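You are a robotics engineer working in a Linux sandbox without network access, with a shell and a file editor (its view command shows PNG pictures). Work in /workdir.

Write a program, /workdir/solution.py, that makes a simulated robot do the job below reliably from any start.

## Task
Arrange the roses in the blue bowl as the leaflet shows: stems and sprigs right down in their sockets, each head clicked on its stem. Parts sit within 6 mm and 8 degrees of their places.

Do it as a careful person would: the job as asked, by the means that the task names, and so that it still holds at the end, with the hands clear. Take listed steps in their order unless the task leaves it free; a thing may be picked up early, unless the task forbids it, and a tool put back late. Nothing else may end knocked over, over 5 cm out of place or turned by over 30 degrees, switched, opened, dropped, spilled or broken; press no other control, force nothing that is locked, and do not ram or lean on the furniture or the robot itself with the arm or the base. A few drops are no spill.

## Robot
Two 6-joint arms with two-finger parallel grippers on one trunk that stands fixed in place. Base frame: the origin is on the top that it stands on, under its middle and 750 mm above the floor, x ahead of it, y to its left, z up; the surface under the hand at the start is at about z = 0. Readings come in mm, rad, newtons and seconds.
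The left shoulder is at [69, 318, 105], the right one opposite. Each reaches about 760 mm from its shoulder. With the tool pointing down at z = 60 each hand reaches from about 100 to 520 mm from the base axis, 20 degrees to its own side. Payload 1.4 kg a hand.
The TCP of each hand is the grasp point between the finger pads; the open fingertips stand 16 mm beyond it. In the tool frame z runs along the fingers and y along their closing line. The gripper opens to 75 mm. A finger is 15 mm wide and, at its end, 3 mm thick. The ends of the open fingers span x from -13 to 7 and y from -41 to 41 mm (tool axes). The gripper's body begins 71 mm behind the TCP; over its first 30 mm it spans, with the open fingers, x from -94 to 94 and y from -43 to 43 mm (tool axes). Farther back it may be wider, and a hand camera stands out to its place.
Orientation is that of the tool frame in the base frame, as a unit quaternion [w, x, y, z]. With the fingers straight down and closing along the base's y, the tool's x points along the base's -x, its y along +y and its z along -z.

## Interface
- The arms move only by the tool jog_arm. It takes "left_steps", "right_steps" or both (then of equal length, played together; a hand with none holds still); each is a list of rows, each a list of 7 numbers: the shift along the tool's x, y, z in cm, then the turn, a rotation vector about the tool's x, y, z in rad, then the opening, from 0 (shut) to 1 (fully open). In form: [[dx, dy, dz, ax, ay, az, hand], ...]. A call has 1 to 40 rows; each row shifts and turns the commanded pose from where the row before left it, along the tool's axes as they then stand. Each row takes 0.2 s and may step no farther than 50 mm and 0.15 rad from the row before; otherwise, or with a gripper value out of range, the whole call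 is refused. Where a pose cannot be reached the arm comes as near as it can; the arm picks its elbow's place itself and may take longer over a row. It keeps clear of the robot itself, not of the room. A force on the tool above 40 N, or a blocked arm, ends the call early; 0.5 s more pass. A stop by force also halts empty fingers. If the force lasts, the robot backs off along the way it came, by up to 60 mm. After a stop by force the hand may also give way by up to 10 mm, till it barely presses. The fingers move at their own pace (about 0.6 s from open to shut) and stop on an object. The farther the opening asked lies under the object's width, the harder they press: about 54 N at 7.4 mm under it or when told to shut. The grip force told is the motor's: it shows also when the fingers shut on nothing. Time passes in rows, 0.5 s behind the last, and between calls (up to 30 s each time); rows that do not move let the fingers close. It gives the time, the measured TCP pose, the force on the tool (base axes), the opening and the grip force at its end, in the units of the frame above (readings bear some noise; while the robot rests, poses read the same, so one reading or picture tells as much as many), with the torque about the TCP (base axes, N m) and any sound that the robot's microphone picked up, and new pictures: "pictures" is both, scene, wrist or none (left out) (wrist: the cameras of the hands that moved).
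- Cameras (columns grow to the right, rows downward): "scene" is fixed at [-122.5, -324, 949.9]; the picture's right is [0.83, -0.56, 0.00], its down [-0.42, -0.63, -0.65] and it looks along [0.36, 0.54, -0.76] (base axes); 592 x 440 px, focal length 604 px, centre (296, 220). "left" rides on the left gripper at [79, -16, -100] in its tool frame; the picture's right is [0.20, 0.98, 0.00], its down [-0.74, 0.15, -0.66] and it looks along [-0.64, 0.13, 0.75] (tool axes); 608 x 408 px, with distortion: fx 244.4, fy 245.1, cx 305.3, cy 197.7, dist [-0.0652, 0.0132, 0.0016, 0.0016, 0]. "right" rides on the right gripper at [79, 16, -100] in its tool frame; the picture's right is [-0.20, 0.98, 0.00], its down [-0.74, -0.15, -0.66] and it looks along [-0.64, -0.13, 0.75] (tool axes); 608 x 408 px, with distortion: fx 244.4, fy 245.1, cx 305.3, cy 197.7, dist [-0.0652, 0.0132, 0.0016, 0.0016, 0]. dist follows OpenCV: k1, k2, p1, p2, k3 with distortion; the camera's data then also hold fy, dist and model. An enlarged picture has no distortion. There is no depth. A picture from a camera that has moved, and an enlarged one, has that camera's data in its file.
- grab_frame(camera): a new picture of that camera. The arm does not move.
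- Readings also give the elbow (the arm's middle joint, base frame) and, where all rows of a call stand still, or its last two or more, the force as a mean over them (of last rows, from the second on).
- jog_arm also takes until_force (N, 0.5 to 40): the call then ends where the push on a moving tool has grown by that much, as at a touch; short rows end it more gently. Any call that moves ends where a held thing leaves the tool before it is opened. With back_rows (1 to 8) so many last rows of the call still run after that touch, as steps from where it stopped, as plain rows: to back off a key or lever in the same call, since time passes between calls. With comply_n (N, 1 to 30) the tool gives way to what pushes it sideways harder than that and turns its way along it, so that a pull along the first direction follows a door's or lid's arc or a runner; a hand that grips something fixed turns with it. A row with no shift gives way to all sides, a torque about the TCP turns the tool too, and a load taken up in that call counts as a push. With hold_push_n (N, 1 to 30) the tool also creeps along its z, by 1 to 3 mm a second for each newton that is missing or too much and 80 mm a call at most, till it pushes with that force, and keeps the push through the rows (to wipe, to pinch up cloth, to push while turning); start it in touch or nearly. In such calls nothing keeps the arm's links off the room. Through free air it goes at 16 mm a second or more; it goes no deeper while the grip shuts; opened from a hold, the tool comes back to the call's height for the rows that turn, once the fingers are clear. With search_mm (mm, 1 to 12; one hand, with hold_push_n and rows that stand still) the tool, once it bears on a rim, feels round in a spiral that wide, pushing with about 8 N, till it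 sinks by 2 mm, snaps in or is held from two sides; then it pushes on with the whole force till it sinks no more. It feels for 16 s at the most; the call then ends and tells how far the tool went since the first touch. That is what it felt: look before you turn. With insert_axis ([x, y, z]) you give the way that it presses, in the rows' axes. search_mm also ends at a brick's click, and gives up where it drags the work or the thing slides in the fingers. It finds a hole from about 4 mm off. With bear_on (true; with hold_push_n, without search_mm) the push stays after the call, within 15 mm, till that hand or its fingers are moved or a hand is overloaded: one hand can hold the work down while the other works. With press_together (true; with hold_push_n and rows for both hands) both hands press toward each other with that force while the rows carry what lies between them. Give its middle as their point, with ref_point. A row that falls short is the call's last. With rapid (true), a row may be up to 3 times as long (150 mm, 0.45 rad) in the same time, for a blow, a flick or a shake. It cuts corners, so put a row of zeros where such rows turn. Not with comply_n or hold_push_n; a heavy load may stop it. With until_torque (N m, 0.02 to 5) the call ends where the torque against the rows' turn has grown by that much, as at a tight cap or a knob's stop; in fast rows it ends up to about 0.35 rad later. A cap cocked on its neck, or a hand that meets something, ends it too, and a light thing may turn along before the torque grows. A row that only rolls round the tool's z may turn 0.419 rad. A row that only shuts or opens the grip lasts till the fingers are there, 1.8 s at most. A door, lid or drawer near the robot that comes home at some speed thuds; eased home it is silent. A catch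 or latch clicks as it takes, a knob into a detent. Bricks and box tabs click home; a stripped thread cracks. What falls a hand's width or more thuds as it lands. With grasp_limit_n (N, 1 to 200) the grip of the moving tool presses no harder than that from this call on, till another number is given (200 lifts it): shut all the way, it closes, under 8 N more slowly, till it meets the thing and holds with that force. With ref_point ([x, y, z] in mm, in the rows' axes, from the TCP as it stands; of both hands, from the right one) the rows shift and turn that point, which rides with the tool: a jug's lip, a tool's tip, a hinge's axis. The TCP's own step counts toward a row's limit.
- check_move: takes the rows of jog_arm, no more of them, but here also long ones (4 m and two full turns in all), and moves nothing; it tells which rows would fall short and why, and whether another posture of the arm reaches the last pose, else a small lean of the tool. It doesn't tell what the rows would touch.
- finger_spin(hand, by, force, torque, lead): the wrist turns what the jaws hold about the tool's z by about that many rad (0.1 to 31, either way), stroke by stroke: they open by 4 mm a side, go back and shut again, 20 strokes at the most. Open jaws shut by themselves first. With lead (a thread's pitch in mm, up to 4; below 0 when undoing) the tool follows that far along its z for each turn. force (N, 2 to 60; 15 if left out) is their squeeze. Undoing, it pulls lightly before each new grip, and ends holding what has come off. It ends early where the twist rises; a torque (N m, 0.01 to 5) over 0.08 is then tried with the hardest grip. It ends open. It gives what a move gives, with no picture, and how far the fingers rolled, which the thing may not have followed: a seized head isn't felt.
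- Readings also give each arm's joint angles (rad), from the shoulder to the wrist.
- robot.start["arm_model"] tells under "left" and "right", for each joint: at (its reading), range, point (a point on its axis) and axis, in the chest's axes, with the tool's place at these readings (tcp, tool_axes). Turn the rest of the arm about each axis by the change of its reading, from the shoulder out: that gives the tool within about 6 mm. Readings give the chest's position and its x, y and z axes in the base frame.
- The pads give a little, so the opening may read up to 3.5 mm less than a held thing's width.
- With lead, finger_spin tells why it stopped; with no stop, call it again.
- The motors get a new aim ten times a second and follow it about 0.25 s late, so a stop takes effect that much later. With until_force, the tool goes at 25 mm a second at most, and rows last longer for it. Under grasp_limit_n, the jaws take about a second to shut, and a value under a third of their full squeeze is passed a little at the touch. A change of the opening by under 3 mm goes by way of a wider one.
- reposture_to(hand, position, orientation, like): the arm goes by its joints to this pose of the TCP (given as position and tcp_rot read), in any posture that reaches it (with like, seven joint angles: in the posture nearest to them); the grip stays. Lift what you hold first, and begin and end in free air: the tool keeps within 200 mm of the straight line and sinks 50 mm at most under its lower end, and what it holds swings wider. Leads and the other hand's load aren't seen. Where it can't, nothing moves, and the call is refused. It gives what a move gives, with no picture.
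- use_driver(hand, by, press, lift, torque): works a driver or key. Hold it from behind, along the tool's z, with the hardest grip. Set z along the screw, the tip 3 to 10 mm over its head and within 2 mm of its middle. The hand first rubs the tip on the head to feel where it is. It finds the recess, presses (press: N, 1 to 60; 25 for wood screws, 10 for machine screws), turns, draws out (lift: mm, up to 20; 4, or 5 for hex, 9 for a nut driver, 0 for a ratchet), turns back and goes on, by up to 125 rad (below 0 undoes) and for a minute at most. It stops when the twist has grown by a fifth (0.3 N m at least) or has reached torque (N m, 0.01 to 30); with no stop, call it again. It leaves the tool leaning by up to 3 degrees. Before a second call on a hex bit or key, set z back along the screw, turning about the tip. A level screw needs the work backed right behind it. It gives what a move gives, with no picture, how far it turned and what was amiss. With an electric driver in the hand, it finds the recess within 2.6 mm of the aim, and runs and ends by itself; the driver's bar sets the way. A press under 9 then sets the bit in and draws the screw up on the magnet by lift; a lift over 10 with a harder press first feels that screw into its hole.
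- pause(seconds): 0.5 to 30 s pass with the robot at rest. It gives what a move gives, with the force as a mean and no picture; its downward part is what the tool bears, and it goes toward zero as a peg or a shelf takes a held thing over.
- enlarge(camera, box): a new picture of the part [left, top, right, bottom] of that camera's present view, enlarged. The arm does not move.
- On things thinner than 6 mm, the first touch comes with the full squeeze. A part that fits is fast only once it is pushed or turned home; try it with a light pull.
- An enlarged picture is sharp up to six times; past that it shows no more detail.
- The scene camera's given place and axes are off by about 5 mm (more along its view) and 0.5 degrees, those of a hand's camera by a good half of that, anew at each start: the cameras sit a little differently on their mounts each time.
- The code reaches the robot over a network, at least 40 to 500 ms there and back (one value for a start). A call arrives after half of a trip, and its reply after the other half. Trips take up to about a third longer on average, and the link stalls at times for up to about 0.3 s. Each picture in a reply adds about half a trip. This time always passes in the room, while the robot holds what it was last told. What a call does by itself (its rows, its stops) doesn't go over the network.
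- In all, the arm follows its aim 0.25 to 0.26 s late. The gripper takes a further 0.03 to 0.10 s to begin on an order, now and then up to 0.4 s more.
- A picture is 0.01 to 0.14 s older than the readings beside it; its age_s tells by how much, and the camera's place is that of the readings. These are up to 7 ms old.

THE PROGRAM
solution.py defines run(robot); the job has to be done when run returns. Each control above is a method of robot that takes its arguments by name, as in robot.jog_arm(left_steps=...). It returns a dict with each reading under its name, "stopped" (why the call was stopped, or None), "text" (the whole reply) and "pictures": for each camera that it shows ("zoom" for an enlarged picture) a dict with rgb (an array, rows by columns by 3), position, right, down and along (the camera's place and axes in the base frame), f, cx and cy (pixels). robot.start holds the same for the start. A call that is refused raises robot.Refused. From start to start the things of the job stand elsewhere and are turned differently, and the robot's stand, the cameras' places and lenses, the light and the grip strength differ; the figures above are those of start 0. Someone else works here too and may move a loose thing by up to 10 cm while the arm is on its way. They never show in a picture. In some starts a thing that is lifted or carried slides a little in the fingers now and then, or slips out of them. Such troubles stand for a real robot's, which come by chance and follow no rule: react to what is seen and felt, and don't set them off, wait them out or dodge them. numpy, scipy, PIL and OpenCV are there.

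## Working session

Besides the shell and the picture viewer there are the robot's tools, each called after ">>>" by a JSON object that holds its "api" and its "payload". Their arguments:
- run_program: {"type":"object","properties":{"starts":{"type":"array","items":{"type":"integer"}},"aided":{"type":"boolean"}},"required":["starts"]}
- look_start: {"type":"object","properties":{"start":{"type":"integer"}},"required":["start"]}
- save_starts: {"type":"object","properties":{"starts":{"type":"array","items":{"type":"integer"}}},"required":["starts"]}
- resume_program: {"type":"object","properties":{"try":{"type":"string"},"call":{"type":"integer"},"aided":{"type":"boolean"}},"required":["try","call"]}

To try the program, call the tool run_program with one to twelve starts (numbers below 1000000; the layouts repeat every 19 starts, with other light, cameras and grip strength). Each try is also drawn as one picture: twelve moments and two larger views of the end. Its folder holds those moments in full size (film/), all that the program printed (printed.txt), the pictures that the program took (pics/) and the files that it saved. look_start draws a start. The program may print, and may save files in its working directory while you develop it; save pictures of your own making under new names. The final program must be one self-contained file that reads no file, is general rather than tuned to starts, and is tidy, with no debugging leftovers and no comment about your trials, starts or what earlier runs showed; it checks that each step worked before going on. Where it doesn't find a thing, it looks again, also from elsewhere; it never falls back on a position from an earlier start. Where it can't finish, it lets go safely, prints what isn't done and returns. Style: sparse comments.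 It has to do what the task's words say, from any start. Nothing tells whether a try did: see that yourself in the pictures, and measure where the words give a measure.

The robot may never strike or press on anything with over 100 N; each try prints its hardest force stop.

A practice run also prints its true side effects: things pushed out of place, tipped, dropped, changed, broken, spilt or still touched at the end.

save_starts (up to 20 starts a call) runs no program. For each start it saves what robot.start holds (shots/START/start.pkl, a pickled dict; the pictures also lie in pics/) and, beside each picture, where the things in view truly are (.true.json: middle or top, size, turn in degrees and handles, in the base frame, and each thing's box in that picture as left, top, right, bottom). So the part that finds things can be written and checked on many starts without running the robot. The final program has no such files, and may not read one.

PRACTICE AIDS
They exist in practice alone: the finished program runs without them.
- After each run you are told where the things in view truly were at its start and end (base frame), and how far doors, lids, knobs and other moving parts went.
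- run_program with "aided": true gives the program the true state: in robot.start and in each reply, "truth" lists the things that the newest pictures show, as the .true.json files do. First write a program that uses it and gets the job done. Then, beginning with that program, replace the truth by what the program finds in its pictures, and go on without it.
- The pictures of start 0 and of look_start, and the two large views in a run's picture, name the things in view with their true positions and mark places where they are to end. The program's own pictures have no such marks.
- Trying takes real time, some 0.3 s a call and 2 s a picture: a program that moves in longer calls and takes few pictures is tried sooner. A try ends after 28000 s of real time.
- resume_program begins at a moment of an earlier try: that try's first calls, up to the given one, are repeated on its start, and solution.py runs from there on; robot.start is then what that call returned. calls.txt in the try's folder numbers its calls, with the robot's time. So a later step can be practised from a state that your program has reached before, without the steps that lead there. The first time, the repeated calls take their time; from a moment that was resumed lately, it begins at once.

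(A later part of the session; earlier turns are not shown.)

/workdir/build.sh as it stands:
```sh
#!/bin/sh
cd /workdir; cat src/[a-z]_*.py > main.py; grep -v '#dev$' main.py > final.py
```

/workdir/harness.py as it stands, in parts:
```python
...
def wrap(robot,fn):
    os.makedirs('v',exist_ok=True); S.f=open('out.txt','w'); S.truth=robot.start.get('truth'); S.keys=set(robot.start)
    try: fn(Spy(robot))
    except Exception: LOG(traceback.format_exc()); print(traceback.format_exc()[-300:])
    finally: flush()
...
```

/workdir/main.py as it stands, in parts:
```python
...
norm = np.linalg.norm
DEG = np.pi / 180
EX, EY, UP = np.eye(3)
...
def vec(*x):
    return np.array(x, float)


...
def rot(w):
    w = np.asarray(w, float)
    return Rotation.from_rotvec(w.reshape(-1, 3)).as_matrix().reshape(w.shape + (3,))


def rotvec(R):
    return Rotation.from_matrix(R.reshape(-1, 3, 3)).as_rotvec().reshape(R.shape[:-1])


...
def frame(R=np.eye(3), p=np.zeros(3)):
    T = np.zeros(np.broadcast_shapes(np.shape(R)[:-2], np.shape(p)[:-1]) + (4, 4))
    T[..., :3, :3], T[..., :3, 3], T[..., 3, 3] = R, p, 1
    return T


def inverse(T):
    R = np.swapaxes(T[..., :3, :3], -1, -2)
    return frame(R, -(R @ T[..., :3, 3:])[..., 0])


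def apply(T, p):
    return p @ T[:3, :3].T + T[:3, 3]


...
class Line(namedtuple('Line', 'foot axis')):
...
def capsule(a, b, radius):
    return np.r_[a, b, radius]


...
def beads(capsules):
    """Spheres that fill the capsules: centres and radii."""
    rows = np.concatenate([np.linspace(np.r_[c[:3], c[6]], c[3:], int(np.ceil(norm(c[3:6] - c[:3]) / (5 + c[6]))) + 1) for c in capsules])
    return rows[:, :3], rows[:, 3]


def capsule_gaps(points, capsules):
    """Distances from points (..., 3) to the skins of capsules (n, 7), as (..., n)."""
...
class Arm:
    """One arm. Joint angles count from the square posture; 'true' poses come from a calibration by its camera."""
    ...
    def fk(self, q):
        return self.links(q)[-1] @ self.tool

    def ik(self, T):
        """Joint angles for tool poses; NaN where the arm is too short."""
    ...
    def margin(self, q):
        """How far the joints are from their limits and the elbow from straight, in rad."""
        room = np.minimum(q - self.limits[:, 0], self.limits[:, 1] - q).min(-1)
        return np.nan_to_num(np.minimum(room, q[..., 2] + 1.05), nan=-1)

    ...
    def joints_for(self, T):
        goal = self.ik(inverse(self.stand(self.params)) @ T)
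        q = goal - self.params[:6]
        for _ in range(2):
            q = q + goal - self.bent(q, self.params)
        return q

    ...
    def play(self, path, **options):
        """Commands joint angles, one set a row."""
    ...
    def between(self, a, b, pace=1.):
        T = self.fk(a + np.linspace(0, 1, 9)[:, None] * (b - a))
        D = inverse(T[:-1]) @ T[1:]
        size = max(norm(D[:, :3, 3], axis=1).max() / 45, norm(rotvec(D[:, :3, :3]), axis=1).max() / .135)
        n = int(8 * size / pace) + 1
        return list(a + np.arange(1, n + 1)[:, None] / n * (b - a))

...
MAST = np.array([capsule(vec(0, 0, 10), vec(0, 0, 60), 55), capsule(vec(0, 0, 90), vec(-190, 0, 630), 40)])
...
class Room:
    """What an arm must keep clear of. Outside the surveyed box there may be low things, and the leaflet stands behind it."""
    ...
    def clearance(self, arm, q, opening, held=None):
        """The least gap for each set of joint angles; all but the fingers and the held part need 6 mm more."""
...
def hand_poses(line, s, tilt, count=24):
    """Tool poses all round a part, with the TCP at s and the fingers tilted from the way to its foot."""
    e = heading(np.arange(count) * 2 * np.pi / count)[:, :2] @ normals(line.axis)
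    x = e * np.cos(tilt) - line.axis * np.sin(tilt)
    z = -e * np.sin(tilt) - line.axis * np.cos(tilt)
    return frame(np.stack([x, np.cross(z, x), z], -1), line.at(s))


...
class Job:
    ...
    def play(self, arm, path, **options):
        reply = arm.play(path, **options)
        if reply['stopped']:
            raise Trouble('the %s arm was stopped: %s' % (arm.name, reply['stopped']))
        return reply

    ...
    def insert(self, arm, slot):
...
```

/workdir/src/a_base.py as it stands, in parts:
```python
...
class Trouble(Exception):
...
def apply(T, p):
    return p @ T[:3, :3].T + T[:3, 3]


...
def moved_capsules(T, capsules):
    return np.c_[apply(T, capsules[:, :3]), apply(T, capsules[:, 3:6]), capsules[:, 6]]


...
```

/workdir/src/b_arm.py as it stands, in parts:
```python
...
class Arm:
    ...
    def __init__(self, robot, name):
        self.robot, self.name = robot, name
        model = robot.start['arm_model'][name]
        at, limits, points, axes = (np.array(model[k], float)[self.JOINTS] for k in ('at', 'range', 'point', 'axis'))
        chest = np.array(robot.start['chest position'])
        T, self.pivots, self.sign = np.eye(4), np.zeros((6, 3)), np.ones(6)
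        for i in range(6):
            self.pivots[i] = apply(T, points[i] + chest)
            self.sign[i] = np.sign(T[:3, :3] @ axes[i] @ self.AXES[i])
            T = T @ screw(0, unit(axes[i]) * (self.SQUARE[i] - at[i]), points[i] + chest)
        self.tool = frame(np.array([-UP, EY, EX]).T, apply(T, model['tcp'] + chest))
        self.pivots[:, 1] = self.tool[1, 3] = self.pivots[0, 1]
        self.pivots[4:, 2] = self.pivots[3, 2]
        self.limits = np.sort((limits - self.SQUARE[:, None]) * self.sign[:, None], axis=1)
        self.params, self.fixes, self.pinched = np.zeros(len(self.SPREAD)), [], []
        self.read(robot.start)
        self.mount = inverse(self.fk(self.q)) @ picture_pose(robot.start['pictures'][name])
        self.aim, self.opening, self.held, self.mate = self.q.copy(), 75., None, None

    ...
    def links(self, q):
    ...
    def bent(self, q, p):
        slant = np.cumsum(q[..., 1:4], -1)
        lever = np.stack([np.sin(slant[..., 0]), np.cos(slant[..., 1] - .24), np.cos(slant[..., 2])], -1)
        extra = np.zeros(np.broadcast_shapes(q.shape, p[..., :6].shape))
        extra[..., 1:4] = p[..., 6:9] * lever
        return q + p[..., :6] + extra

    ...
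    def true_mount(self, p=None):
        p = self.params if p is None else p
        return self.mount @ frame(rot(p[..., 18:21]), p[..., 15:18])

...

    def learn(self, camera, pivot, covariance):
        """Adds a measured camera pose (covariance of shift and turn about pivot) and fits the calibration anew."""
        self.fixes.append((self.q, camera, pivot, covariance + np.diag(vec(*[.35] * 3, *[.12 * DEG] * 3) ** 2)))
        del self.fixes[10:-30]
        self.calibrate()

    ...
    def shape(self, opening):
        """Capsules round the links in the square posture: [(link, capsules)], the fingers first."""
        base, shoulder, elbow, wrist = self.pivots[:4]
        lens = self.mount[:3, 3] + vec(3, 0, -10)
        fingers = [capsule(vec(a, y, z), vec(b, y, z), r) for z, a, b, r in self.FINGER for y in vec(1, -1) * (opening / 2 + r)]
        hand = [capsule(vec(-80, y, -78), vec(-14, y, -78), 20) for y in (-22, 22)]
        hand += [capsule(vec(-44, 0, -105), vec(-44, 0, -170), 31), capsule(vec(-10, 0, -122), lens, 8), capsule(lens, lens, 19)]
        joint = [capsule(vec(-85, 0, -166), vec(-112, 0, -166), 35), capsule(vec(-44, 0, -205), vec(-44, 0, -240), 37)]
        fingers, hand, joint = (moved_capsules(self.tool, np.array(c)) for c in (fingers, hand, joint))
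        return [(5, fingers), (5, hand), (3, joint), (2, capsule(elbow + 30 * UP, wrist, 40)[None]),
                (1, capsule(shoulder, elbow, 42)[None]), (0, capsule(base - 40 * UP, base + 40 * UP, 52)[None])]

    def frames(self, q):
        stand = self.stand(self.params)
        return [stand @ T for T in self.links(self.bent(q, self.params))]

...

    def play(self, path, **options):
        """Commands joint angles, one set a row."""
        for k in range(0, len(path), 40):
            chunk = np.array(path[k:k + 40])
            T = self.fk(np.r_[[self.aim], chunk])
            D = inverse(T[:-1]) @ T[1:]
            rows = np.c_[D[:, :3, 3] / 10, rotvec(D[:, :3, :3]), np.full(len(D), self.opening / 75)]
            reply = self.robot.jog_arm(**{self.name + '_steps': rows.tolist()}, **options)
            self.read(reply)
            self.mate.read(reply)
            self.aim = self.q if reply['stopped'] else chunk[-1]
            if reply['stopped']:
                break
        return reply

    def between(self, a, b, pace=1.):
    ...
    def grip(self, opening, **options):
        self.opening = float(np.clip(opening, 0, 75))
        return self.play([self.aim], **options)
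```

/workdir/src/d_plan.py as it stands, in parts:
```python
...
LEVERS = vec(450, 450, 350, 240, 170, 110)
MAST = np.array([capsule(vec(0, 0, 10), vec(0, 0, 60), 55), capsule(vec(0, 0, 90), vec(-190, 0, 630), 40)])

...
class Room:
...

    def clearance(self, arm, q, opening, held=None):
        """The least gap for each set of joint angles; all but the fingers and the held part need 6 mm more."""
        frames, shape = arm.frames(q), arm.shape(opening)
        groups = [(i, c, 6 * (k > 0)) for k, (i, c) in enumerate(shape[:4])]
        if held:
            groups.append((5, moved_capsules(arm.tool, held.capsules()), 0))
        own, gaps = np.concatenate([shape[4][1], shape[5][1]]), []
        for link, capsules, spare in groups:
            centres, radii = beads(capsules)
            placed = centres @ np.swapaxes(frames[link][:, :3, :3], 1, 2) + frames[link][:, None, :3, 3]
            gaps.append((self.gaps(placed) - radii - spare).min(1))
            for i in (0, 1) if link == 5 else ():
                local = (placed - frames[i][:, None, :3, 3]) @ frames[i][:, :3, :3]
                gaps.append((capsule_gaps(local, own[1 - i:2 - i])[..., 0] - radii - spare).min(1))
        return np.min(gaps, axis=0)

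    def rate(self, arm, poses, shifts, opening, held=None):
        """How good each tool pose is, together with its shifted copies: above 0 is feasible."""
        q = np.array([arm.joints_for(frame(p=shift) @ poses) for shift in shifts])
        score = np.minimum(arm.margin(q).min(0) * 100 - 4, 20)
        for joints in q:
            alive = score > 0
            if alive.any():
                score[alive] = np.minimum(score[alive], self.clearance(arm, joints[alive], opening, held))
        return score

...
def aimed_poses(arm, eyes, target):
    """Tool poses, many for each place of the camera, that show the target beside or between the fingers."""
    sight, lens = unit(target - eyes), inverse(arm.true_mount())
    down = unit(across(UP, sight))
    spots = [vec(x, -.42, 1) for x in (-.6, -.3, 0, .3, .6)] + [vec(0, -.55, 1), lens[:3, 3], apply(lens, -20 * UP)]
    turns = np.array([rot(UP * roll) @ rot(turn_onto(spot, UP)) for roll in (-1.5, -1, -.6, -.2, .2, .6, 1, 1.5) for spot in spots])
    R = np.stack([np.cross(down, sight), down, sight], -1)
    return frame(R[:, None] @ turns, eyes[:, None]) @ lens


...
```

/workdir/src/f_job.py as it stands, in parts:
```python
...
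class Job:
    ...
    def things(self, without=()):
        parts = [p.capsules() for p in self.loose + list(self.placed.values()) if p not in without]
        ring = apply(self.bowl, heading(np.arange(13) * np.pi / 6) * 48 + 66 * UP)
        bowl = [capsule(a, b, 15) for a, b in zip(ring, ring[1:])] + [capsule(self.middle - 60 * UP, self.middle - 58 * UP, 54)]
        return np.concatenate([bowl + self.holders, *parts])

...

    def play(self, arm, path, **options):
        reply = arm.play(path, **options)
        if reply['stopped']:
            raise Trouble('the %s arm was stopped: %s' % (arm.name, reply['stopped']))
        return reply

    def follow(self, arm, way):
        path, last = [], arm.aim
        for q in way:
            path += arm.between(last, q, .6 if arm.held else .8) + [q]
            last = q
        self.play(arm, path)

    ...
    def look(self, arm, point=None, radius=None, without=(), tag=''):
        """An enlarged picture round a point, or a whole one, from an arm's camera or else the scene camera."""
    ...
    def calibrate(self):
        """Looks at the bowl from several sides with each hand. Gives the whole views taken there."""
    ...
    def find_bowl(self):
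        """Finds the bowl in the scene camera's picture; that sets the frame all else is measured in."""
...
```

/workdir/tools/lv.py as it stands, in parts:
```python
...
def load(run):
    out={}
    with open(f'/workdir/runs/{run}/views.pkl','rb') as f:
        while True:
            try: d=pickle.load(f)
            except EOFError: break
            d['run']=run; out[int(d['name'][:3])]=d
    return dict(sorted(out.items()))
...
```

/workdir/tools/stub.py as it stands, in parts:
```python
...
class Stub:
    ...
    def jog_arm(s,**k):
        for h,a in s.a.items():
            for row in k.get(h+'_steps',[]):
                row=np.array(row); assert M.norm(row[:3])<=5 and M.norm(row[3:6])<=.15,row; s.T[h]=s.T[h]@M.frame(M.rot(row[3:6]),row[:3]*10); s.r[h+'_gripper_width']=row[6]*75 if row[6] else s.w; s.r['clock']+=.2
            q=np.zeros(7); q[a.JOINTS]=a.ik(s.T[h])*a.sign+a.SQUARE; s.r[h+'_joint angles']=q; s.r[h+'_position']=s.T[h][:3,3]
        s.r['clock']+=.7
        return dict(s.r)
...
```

View /tmp/a.png

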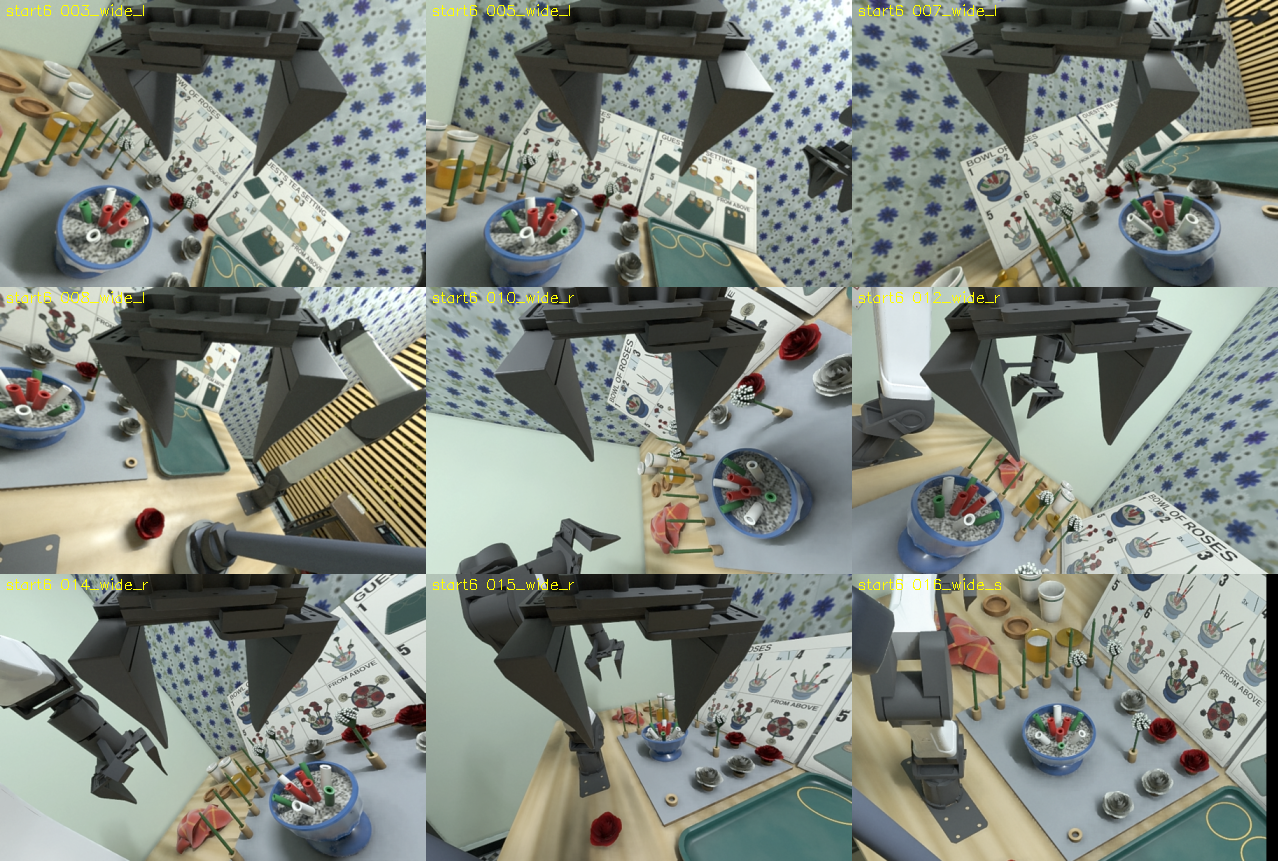

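View /workdir/runs/008_start6/film/11_553s.png

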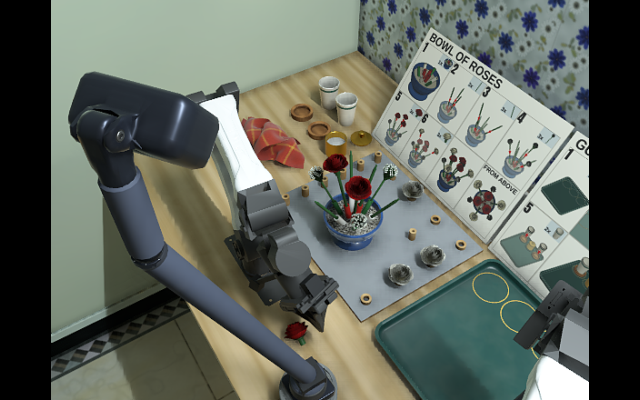

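```bash
cd /workdir; grep "out of reach" runs/008_start6/out.txt | cut -c1-420; cp solution.py sol_dev.py; cat > solution.py <<'E'
import sys
sys.path.insert(0,'/workdir')
import harness, main, pickle
from main import *
def run(robot):
    job=Job(robot); job.bowl=frame(p=vec(267,256,0)); job.box=np.array([[-500,-900],[900,900]]); main.LOG=lambda *a:0
    L,R=job.arms; L.play(L.between(L.aim,np.r_[0,-.2,.2,1.3,0,0])); 
    room=Room([],job.box,-50); rnd=np.random.default_rng(1); out=[]; shown=0
    for k in range(4000):
        p=vec(rnd.uniform(60,260),rnd.uniform(-20,330),rnd.choice([28,28,100,200]))
        T=hand_poses(Line(p,UP),0,rnd.choice([28,36,44,52])*DEG)[rnd.integers(24)]; q=L.joints_for(T)
        if not L.margin(q)>.04: continue
        c=room.clearance(L,q[None],75)[0]
        if not -12<c<40: continue
        D=inverse(L.fk(L.aim))@T
        r=robot.check_move(left_steps=[np.r_[D[:3,3]/10,rotvec(D[:3,:3]),1].tolist()])
        out.append((q,c,r['text']))
        if shown<3 and (shown==0 or 'body' in r['text']): shown+=1; print(c,{k:v for k,v in r.items()})
        if len(out)>=260: break
    pickle.dump(out,open('probe.pkl','wb'))
E
```

```text
[280 548s cpu25]   reply None ["left hand out of reach, approached as far as the arm can: row 5 (row 5: the arm would meet the robot's body; short by 10.0 mm and 0.0 rad)", 'left hand out of reach, approached as far as the arm can']
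[281 550s cpu25]   reply None ["left hand out of reach, approached as far as the arm can: row 1 (row 1: the arm would meet the robot's body; short by 7.0 mm and 0.0 rad)", 'left hand out of reach, approached as far as the arm can']
[282 550s cpu25]   reply None ["left hand out of reach, approached as far as the arm can: row 1 (row 1: the arm would meet the robot's body; short by 11.0 mm and 0.0 rad)", 'left hand out of reach, approached as far as the arm can']
```

>>> {"api": "run_program", "payload": {"starts": [6]}}

```text
start 6: the program ran to its end; ended at 73 s after 261 calls; force stops 0; side effects: none; picture: runs/009_start6/film.png
truly, at the start (base frame, mm): rose stem middle [192.0, 411.0, 69.0], turned -90.0 degrees; rose stem middle [244.0, 411.0, 69.0], turned -90.0 degrees; green sprig middle [447.0, 342.0, 68.0], turned -90.0 degrees; rose stem middle [296.0, 411.0, 69.0], turned -90.0 degrees; rose stem middle [348.0, 411.0, 69.0], turned -90.0 degrees; green sprig middle [375.0, 352.0, 68.0], turned -86.0 degrees; rose stem middle [400.0, 411.0, 69.0], turned -90.0 degrees; rose stem middle [452.0, 411.0, 69.0], turned -90.0 degrees; green sprig middle [372.0, 176.0, 68.0], turned -90.0 degrees; red rose head middle [71.0, 89.0, 22.0], turned -87.0 degrees; white rose head middle [280.0, 104.0, 30.0], turned -50.0 degrees; red rose head middle [446.0, 104.0, 30.0], turned -10.0 degrees; white rose head middle [363.0, 104.0, 30.0], turned 30.0 degrees; red rose head middle [446.0, 187.0, 30.0], turned 70.0 degrees; white rose head middle [446.0, 270.0, 30.0], turned 110.0 degrees; red cloth napkin middle [255.0, 608.0, 20.0], its own corners [[293.0, 595.0, 1.0], [289.0, 493.0, 1.0], [317.0, 550.0, 24.0], [251.0, 714.0, 1.0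]], 20% lying open
truly, at the end (base frame, mm): rose stem middle [192.0, 411.0, 69.0], turned -90.0 degrees; rose stem middle [244.0, 411.0, 69.0], turned -90.0 degrees; green sprig middle [447.0, 342.0, 68.0], turned -90.0 degrees; rose stem middle [296.0, 411.0, 69.0], turned -90.0 degrees; rose stem middle [348.0, 411.0, 69.0], turned -90.0 degrees; green sprig middle [375.0, 352.0, 68.0], turned -86.0 degrees; green sprig middle [372.0, 176.0, 68.0], turned -90.0 degrees; red rose head middle [71.0, 89.0, 22.0], turned -87.0 degrees; white rose head middle [280.0, 104.0, 30.0], turned -50.0 degrees; red rose head middle [446.0, 104.0, 30.0], turned -10.0 degrees; white rose head middle [363.0, 104.0, 30.0], turned 30.0 degrees; red rose head middle [446.0, 187.0, 30.0], turned 70.0 degrees; white rose head middle [446.0, 270.0, 30.0], turned 110.0 degrees; blue rose bowl middle [267.0, 256.0, 53.0], turned -90.0 degrees; grey work board middle [322.0, 256.0, 17.0], turned -90.0 degrees; tea tray leaflet middle [591.0, -139.0, 133.0], turned -90.0 degrees
25.602310180664062 {'stopped': None, 'text': 'every row is in reach', 'every row is in reach': '', 'pictures': {}}
2.0645294189453125 {'stopped': None, 'text': "left hand would fall short: row 1 (row 1: the arm would meet the robot's body; short by 57.0 mm and 0.401 rad; no clear posture reaches the last pose from here)", 'left hand would fall short': "row 1 (row 1: the arm would meet the robot's body; short by 57.0 mm and 0.401 rad; no clear posture reaches the last pose from here)", 'pictures': {}}
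-5.025733947753906 {'stopped': None, 'text': "left hand would fall short: row 1 (row 1: the arm would meet the robot's body; short by 23.0 mm and 0.14 rad; no clear posture reaches the last pose from here; it does with the tool turned by [-0.192, 0.332, -0.367] rad about the base axes)", 'left hand would fall short': "row 1 (row 1: the arm would meet the robot's body; short by 23.0 mm and 0.14 rad; no clear posture reaches the last pose from here; it does with the tool turned by [-0.192, 0.332, -0.367] rad about the base axes)", 'pictures': {}}
```

```bash
cd /workdir; cp sol_dev.py solution.py; cat > /tmp/g.py <<'E'
import sys; sys.path.insert(0,'/workdir')
import pickle,re,collections
from main import *
np.set_printoptions(precision=0,suppress=True,linewidth=170)
out=pickle.load(open('/workdir/runs/009_start6/probe.pkl','rb'))
st=pickle.load(open('/workdir/shots/6/start.pkl','rb'))
class R: start=st
L=Arm(R,'left')
print(collections.Counter(re.sub(r'[-0-9.]+','',t)[:150] for _,_,t in out))
rows=[]
for q,c,t in out:
    body=L.body(q,75); bad='body' in t and 'no clear' in t
    g=[]
    for sl in (slice(0,14),slice(14,17),slice(17,19),slice(19,21),slice(21,22)):
        C,r=beads(body[sl]); g.append((capsule_gaps(C,np.r_[MAST,body[22:]])-r[:,None]).min(0))
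    g=np.array(g); g[4,2:]=99
    rows.append((bad,c,g,L.fk(q)[:3,3],t))
for lo in range(-12,40,6):
    s=[r[0] for r in rows if lo<=r[1]<lo+6]; print(lo,len(s),sum(s))
names=['fing','plate','cam','joint','fore']; obs=['mastbase','mast','upper','base']
for bad,c,g,p,t in rows:
    if bad and c>0:
        i,j=np.unravel_index(g.argmin(),g.shape); print(round(c),names[i],obs[j],round(g.min()),p,re.findall(r'short by [0-9.]+',t))
E
python3 /tmp/g.py
```

```text
Counter({'every row is in reach': 162, "left hand would fall short: row  (row : the arm would meet the robot's body; short by  mm and  rad; no clear posture reaches the last pose from here; ": 46, "left hand would fall short: row  (row : the arm would meet the robot's body; short by  mm and  rad; another posture of the arm reaches the last pose)": 31, "left hand would fall short: row  (row : the arm would meet the robot's body; short by  mm and  rad; no clear posture reaches the last pose from here)": 18, 'left hand would fall short: row  (row : joint  at its end ( is at the shoulder); short by  mm and  rad; another posture of the arm reaches the last po': 3})
-12 21 14
-6 27 10
0 23 9
6 34 11
12 31 7
18 32 7
24 37 4
30 31 1
36 24 1
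2 cam base 8 [123. 182.  28.] ['short by 57.0']
30 cam base 36 [142. 150.  28.] ['short by 12.0']
22 cam base 28 [222. 131.  28.] ['short by 40.0']
6 cam base 12 [160. 165.  28.] ['short by 115.0']
1 fing upper 1 [134. 217. 100.] ['short by 10.0']
6 fing mastbase 6 [90. 53. 28.] ['short by 185.0']
9 fing upper 9 [142. 194.  28.] ['short by 43.0']
12 cam base 18 [182. 112.  28.] ['short by 117.0']
5 joint mast 11 [100. 130.  28.] ['short by 11.0']
16 fing mastbase 17 [102.  83.  28.] ['short by 162.0']
15 cam base 21 [206. 189.  28.] ['short by 81.0']
10 fing upper 10 [ 92. 169.  28.] ['short by 75.0']
15 fing upper 15 [103. 166.  28.] ['short by 65.0']
3 fing upper 3 [128. 192.  28.] ['short by 56.0']
13 fing base 16 [ 94. 162.  28.] ['short by 126.0']
16 cam base 22 [100. 159.  28.] ['short by 49.0']
20 cam base 26 [250. 199.  28.] ['short by 12.0']
36 cam upper 42 [226. 174.  28.] ['short by 7.0']
2 fing upper 2 [101. 181.  28.] ['short by 80.0']
16 fing base 16 [113. 166.  28.] ['short by 39.0']
40 cam base 46 [186.  83.  28.] ['short by 31.0']
23 plate upper 29 [202. 206.  28.] ['short by 38.0']
5 fing upper 5 [184. 284.  28.] ['short by 16.0']
9 cam base 15 [177. 160.  28.] ['short by 113.0']
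23 fing base 23 [113. 155.  28.] ['short by 34.0']
27 plate upper 33 [217. 207.  28.] ['short by 37.0']
7 fing base 7 [183. 250.  28.] ['short by 18.0']
9 fing upper 9 [180. 239.  28.] ['short by 13.0']
25 fing upper 31 [127. 155.  28.] ['short by 11.0']
16 cam upper 22 [200. 257.  28.] ['short by 8.0']
22 fing base 22 [ 61. 148.  28.] ['short by 99.0']
8 cam upper 14 [228. 179.  28.] ['short by 60.0']
21 cam upper 27 [192. 216.  28.] ['short by 25.0']
26 fing base 32 [109. 146.  28.] ['short by 133.0']
23 fing upper 23 [135. 173.  28.] ['short by 12.0']
9 fing upper 9 [161. 211.  28.] ['short by 28.0']
5 fing upper 5 [188. 271.  28.] ['short by 16.0']
7 cam base 13 [231. 205.  28.] ['short by 63.0']
10 cam base 16 [204. 161.  28.] ['short by 86.0']
2 fing upper 2 [169. 236.  28.] ['short by 33.0']
```

```bash
cd /workdir; cat > /tmp/g.py <<'E'
import sys; sys.path.insert(0,'/workdir')
import pickle,re,collections
from main import *
np.set_printoptions(precision=0,suppress=True,linewidth=170)
out=pickle.load(open('/workdir/runs/009_start6/probe.pkl','rb'))
st=pickle.load(open('/workdir/shots/6/start.pkl','rb'))
class R: start=st
L=Arm(R,'left'); L.aim=np.r_[0,-.2,.2,1.3,0,0]; T0=L.fk(L.aim)
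names=['fing','plate','cam','joint','fore']; obs=['mastbase','mast','upper','base','plate']
PL=capsule(vec(60,210,0),vec(60,390,0),0)[None]
def gaps(q):
    body=L.body(q,75); g=[]
    for sl in (slice(0,14),slice(14,17),slice(17,19),slice(19,21),slice(21,22)):
        C,r=beads(body[sl]); g.append((capsule_gaps(C,np.r_[MAST,body[22:],PL])-r[:,None]).min(0))
    g=np.array(g); g[4,2:]=99; return g
stop=[];free=np.full((5,5),99.)
for q,c,t in out:
    T=L.fk(q); d=T[:3,3]-T0[:3,3]; w=rotvec(T[:3,:3]@T0[:3,:3].T)
    at=lambda u:L.ik(frame(rot(w*u)@T0[:3,:3],T0[:3,3]+u*d))
    if 'every' in t:
        free=np.minimum(free,np.min([gaps(at(u)) for u in (.4,.55,.7,.85,1)],axis=0))
    elif 'body' in t:
        u=1-float(re.findall(r'short by ([0-9.]+)',t)[0])/norm(d); stop.append((gaps(at(u)),u,L.fk(at(u))))
print('least gaps among free poses');print(obs);print(free)
c=collections.defaultdict(list)
for g,u,T in stop:
    i,j=np.unravel_index((g-free).argmin(),g.shape); c[names[i],obs[j]].append(round(g[i,j]))
for k,v in c.items(): print(k,sorted(v))
print([ (apply(T,vec(82,-16,-110))-[60,300,0]).round() for g,u,T in stop[:40]])
E
python3 /tmp/g.py
```

```text
least gaps among free poses
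['mastbase', 'mast', 'upper', 'base', 'plate']
[[-11.  -9.   3.   6.  51.]
 [ 21.  25.  12.  21.  82.]
 [ -2.  -5.   3.   4.  63.]
 [ 37.   4.  49.  55.  99.]
 [ 99.  65.  99.  99.  99.]]
('fore', 'upper') [99, 99, 99, 99, 99, 99, 99, 99, 99, 99, 99, 99, 99, 99, 99, 99, 99, 99, 99, 99, 99, 99, 99, 99, 99, 99, 99, 99, 99, 99, 99, 99, 99, 99, 99, 99, 99, 99, 99, 99, 99, 99, 99, 99, 99, 99, 99, 99, 99, 99, 99, 99, 99, 99, 99, 99, 99, 99, 99, 99, 99, 99, 99, 99, 99, 99, 99, 99, 99, 99, 99, 99, 99, 99, 99, 99, 99, 99, 99, 99, 99, 99, 99, 99]
('plate', 'base') [18, 19, 20]
('cam', 'upper') [-5, 2]
('cam', 'mastbase') [-15]
('cam', 'base') [-1, 2]
('cam', 'plate') [55, 61, 62]
[array([ 70.,  26., 126.]), array([42., 81., 77.]), array([-36., -93., 140.]), array([-27., -91.,  99.]), array([ 65., -96.,  97.]), array([ 84.,  -9., 118.]), array([-33., -95.,  78.]), array([ 57., -34., 153.]), array([ 53.,  44., 140.]), array([ 62., -20., 158.]), array([ 70.,  14., 138.]), array([ 51.,   7., 171.]), array([  1.,  -4., 198.]), array([ -34., -102.,   94.]), array([ 80.,  -7., 132.]), array([  22., -114.,   76.]), array([ 57., -70.,  71.]), array([ 56.,  34., 145.]), array([  -3., -311.,   68.]), array([ 58., -51., 136.]), array([-77., -12., 171.]), array([ 48.,  47., 139.]), array([ 63.,  40., 142.]), array([ 68.,  18., 145.]), array([ 90.,  52., 147.]), array([ 50., -28., 165.]), array([ 49., -28., 168.]), array([  -1., -155.,  104.]), array([ 58., -45., 147.]), array([ 77.,  15., 134.]), array([ 73.,  26., 130.]), array([ 53.,  15., 168.]), array([ 72., -38., 129.]), array([ 47., -45., 156.]), array([ 62., -11., 155.]), array([ 73., -12., 141.]), array([ 42.,  98., 122.]), array([ -84., -179.,   76.]), array([ 33., -44., 167.]), array([ 30., -33., 174.])]
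```

```bash
cd /workdir; python3 - <<'E'
s=open('src/b_arm.py').read()
s=s.replace('''            self.aim = self.q if reply['stopped'] else chunk[-1]
            if reply['stopped']:
                break
        return reply
''','''            self.heard += ' ' + str(reply.get('heard', ''))
            self.aim = chunk[-1]
            if reply['stopped'] or 'out of reach' in reply['text']:
                self.aim = self.q
                raise Trouble('the %s arm was stopped: %s' % (self.name, reply['stopped'] or 'out of reach'))

    def can_play(self, path):
        return 'fall short' not in self.robot.check_move(**self.rows(path[:40]))['text']
''')
s=s.replace('''            chunk = np.array(path[k:k + 40])
            T = self.fk(np.r_[[self.aim], chunk])
            D = inverse(T[:-1]) @ T[1:]
            rows = np.c_[D[:, :3, 3] / 10, rotvec(D[:, :3, :3]), np.full(len(D), self.opening / 75)]
            reply = self.robot.jog_arm(**{self.name + '_steps': rows.tolist()}, **options)
''','''            chunk = path[k:k + 40]
            reply = self.robot.jog_arm(**self.rows(chunk), **options)
''')
s=s.replace('''    def play(self, path, **options):
''','''    def rows(self, path):
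        T = self.fk(np.array([self.aim, *path]))
        D = inverse(T[:-1]) @ T[1:]
        return {self.name + '_steps': np.c_[D[:, :3, 3] / 10, rotvec(D[:, :3, :3]), np.full(len(D), self.opening / 75)].tolist()}

    def play(self, path, **options):
''')
s=s.replace("self.aim, self.opening, self.held, self.mate = self.q.copy(), 75., None, None","self.aim, self.opening, self.held, self.mate, self.heard = self.q, 75., None, None, ''")
s=s.replace("        return self.play([self.aim], **options)","        self.play([self.aim], **options)")
s=s.replace('''                (1, capsule(shoulder, elbow, 42)[None]), (0, capsule(base - 40 * UP, base + 40 * UP, 52)[None])]
''','''                (1, capsule(shoulder, elbow, 42)[None]), (6, np.array(stand))]
''').replace('''        fingers, hand, joint = (''','''        stand = [capsule(base + vec(x, -85, -22), base + vec(x, 85, -22), 25) for x in (-18, 18)] + [capsule(base, base + 44 * UP, 54)]
        fingers, hand, joint = (''').replace("return [stand @ T for T in self.links(self.bent(q, self.params))]","return [stand @ T for T in self.links(self.bent(q, self.params))] + [stand]")
s=s.replace('''    def learn(''','''    def shows(self, poses, point):
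        """Whether a point lies well inside the camera's picture at these tool poses."""
        c = (inverse(poses @ self.true_mount()) @ np.r_[point, 1])[..., :3]
        return (abs(c[..., 0]) < c[..., 2]) & (abs(c[..., 1]) < .73 * c[..., 2])

    def learn(''')
open('src/b_arm.py','w').write(s)

s=open('src/d_plan.py').read()
i=s.index('    def clearance('); j=s.index('    def rate(')
s=s[:i]+'''    def clearance(self, arm, q, opening, held=None):
        """The least gap for each set of joint angles; all but the fingers and the held part need 6 mm more."""
        frames, read, shape = arm.frames(q), arm.links(q), arm.shape(opening)
        groups = [(i, c, 6 * (k > 0)) for k, (i, c) in enumerate(shape[:4])]
        if held:
            groups.append((5, moved_capsules(arm.tool, held.capsules()), 0))
        gaps = []
        for link, capsules, spare in groups:
            centres, radii = beads(capsules)
            gap = self.gaps(apply(frames[link], centres))
            if link == 5:  # the robot guards itself by the poses that it reads
                gap = np.minimum(gap, capsule_gaps(apply(read[5], centres), np.r_[shape[5][1], MAST]).min(-1))
                gap = np.minimum(gap, capsule_gaps(apply(inverse(read[1]) @ read[5], centres), shape[4][1])[..., 0])
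            gaps.append((gap - radii - spare).min(1))
        return np.min(gaps, axis=0)

'''+s[j:]
s=s.replace("MAST = np.array([capsule(vec(0, 0, 10), vec(0, 0, 60), 55), capsule(vec(0, 0, 90), vec(-190, 0, 630), 40)])","MAST = np.array([capsule(vec(0, 0, 10), vec(0, 0, 60), 52), capsule(vec(0, 0, 90), vec(-190, 0, 630), 38)])")
s=s.replace("spots = [vec(x, -.42, 1) for x in (-.6, -.3, 0, .3, .6)] + [vec(0, -.55, 1), lens[:3, 3], apply(lens, -20 * UP)]","spots = [vec(x, -.4, 1) for x in (-.6, -.3, 0, .3, .6)] + [apply(lens, z * UP) for z in (20, 0, -20)]")
open('src/d_plan.py','w').write(s)
s=open('src/a_base.py').read()
s=s.replace("    return p @ T[:3, :3].T + T[:3, 3]","    return p @ np.swapaxes(T[..., :3, :3], -1, -2) + (T[:3, 3] if T.ndim == 2 else T[:, None, :3, 3])")
open('src/a_base.py','w').write(s)
s=open('src/f_job.py').read()
i=s.index('    def play('); j=s.index('    def follow(')
s=s[:i]+s[j:]
s=s.replace("self.play(arm, ","arm.play(")
s=s.replace("parts = [p.capsules() for p in self.loose + list(self.placed.values()) if p not in without]\n        parts +=","parts = [p.capsules() for p in self.loose + list(self.placed.values()) if p not in without]\n        parts +=")
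open('src/f_job.py','w').write(s)
E
./build.sh; cat > solution.py <<'E'
import sys
sys.path.insert(0,'/workdir')
import harness, main, pickle
def job(r):
    j=main.Job(r); j.find_bowl(); vs=j.calibrate(); vs.append(j.look(None,j.middle*[.85,.85,0],300,tag='wide'))
    pickle.dump(r.start['truth'],open('truth.pkl','wb'))
def run(robot):
    harness.wrap(robot, job)
E
python3 tools/stub.py 0; cat /tmp/dry/out.txt
```

```text
[2 0s cpu2] bowl [315.89 205.6    0.  ] [0. 0. 0.] [ 0.72 -0.05 -0.01] [319.77 211.56  -8.92]
```

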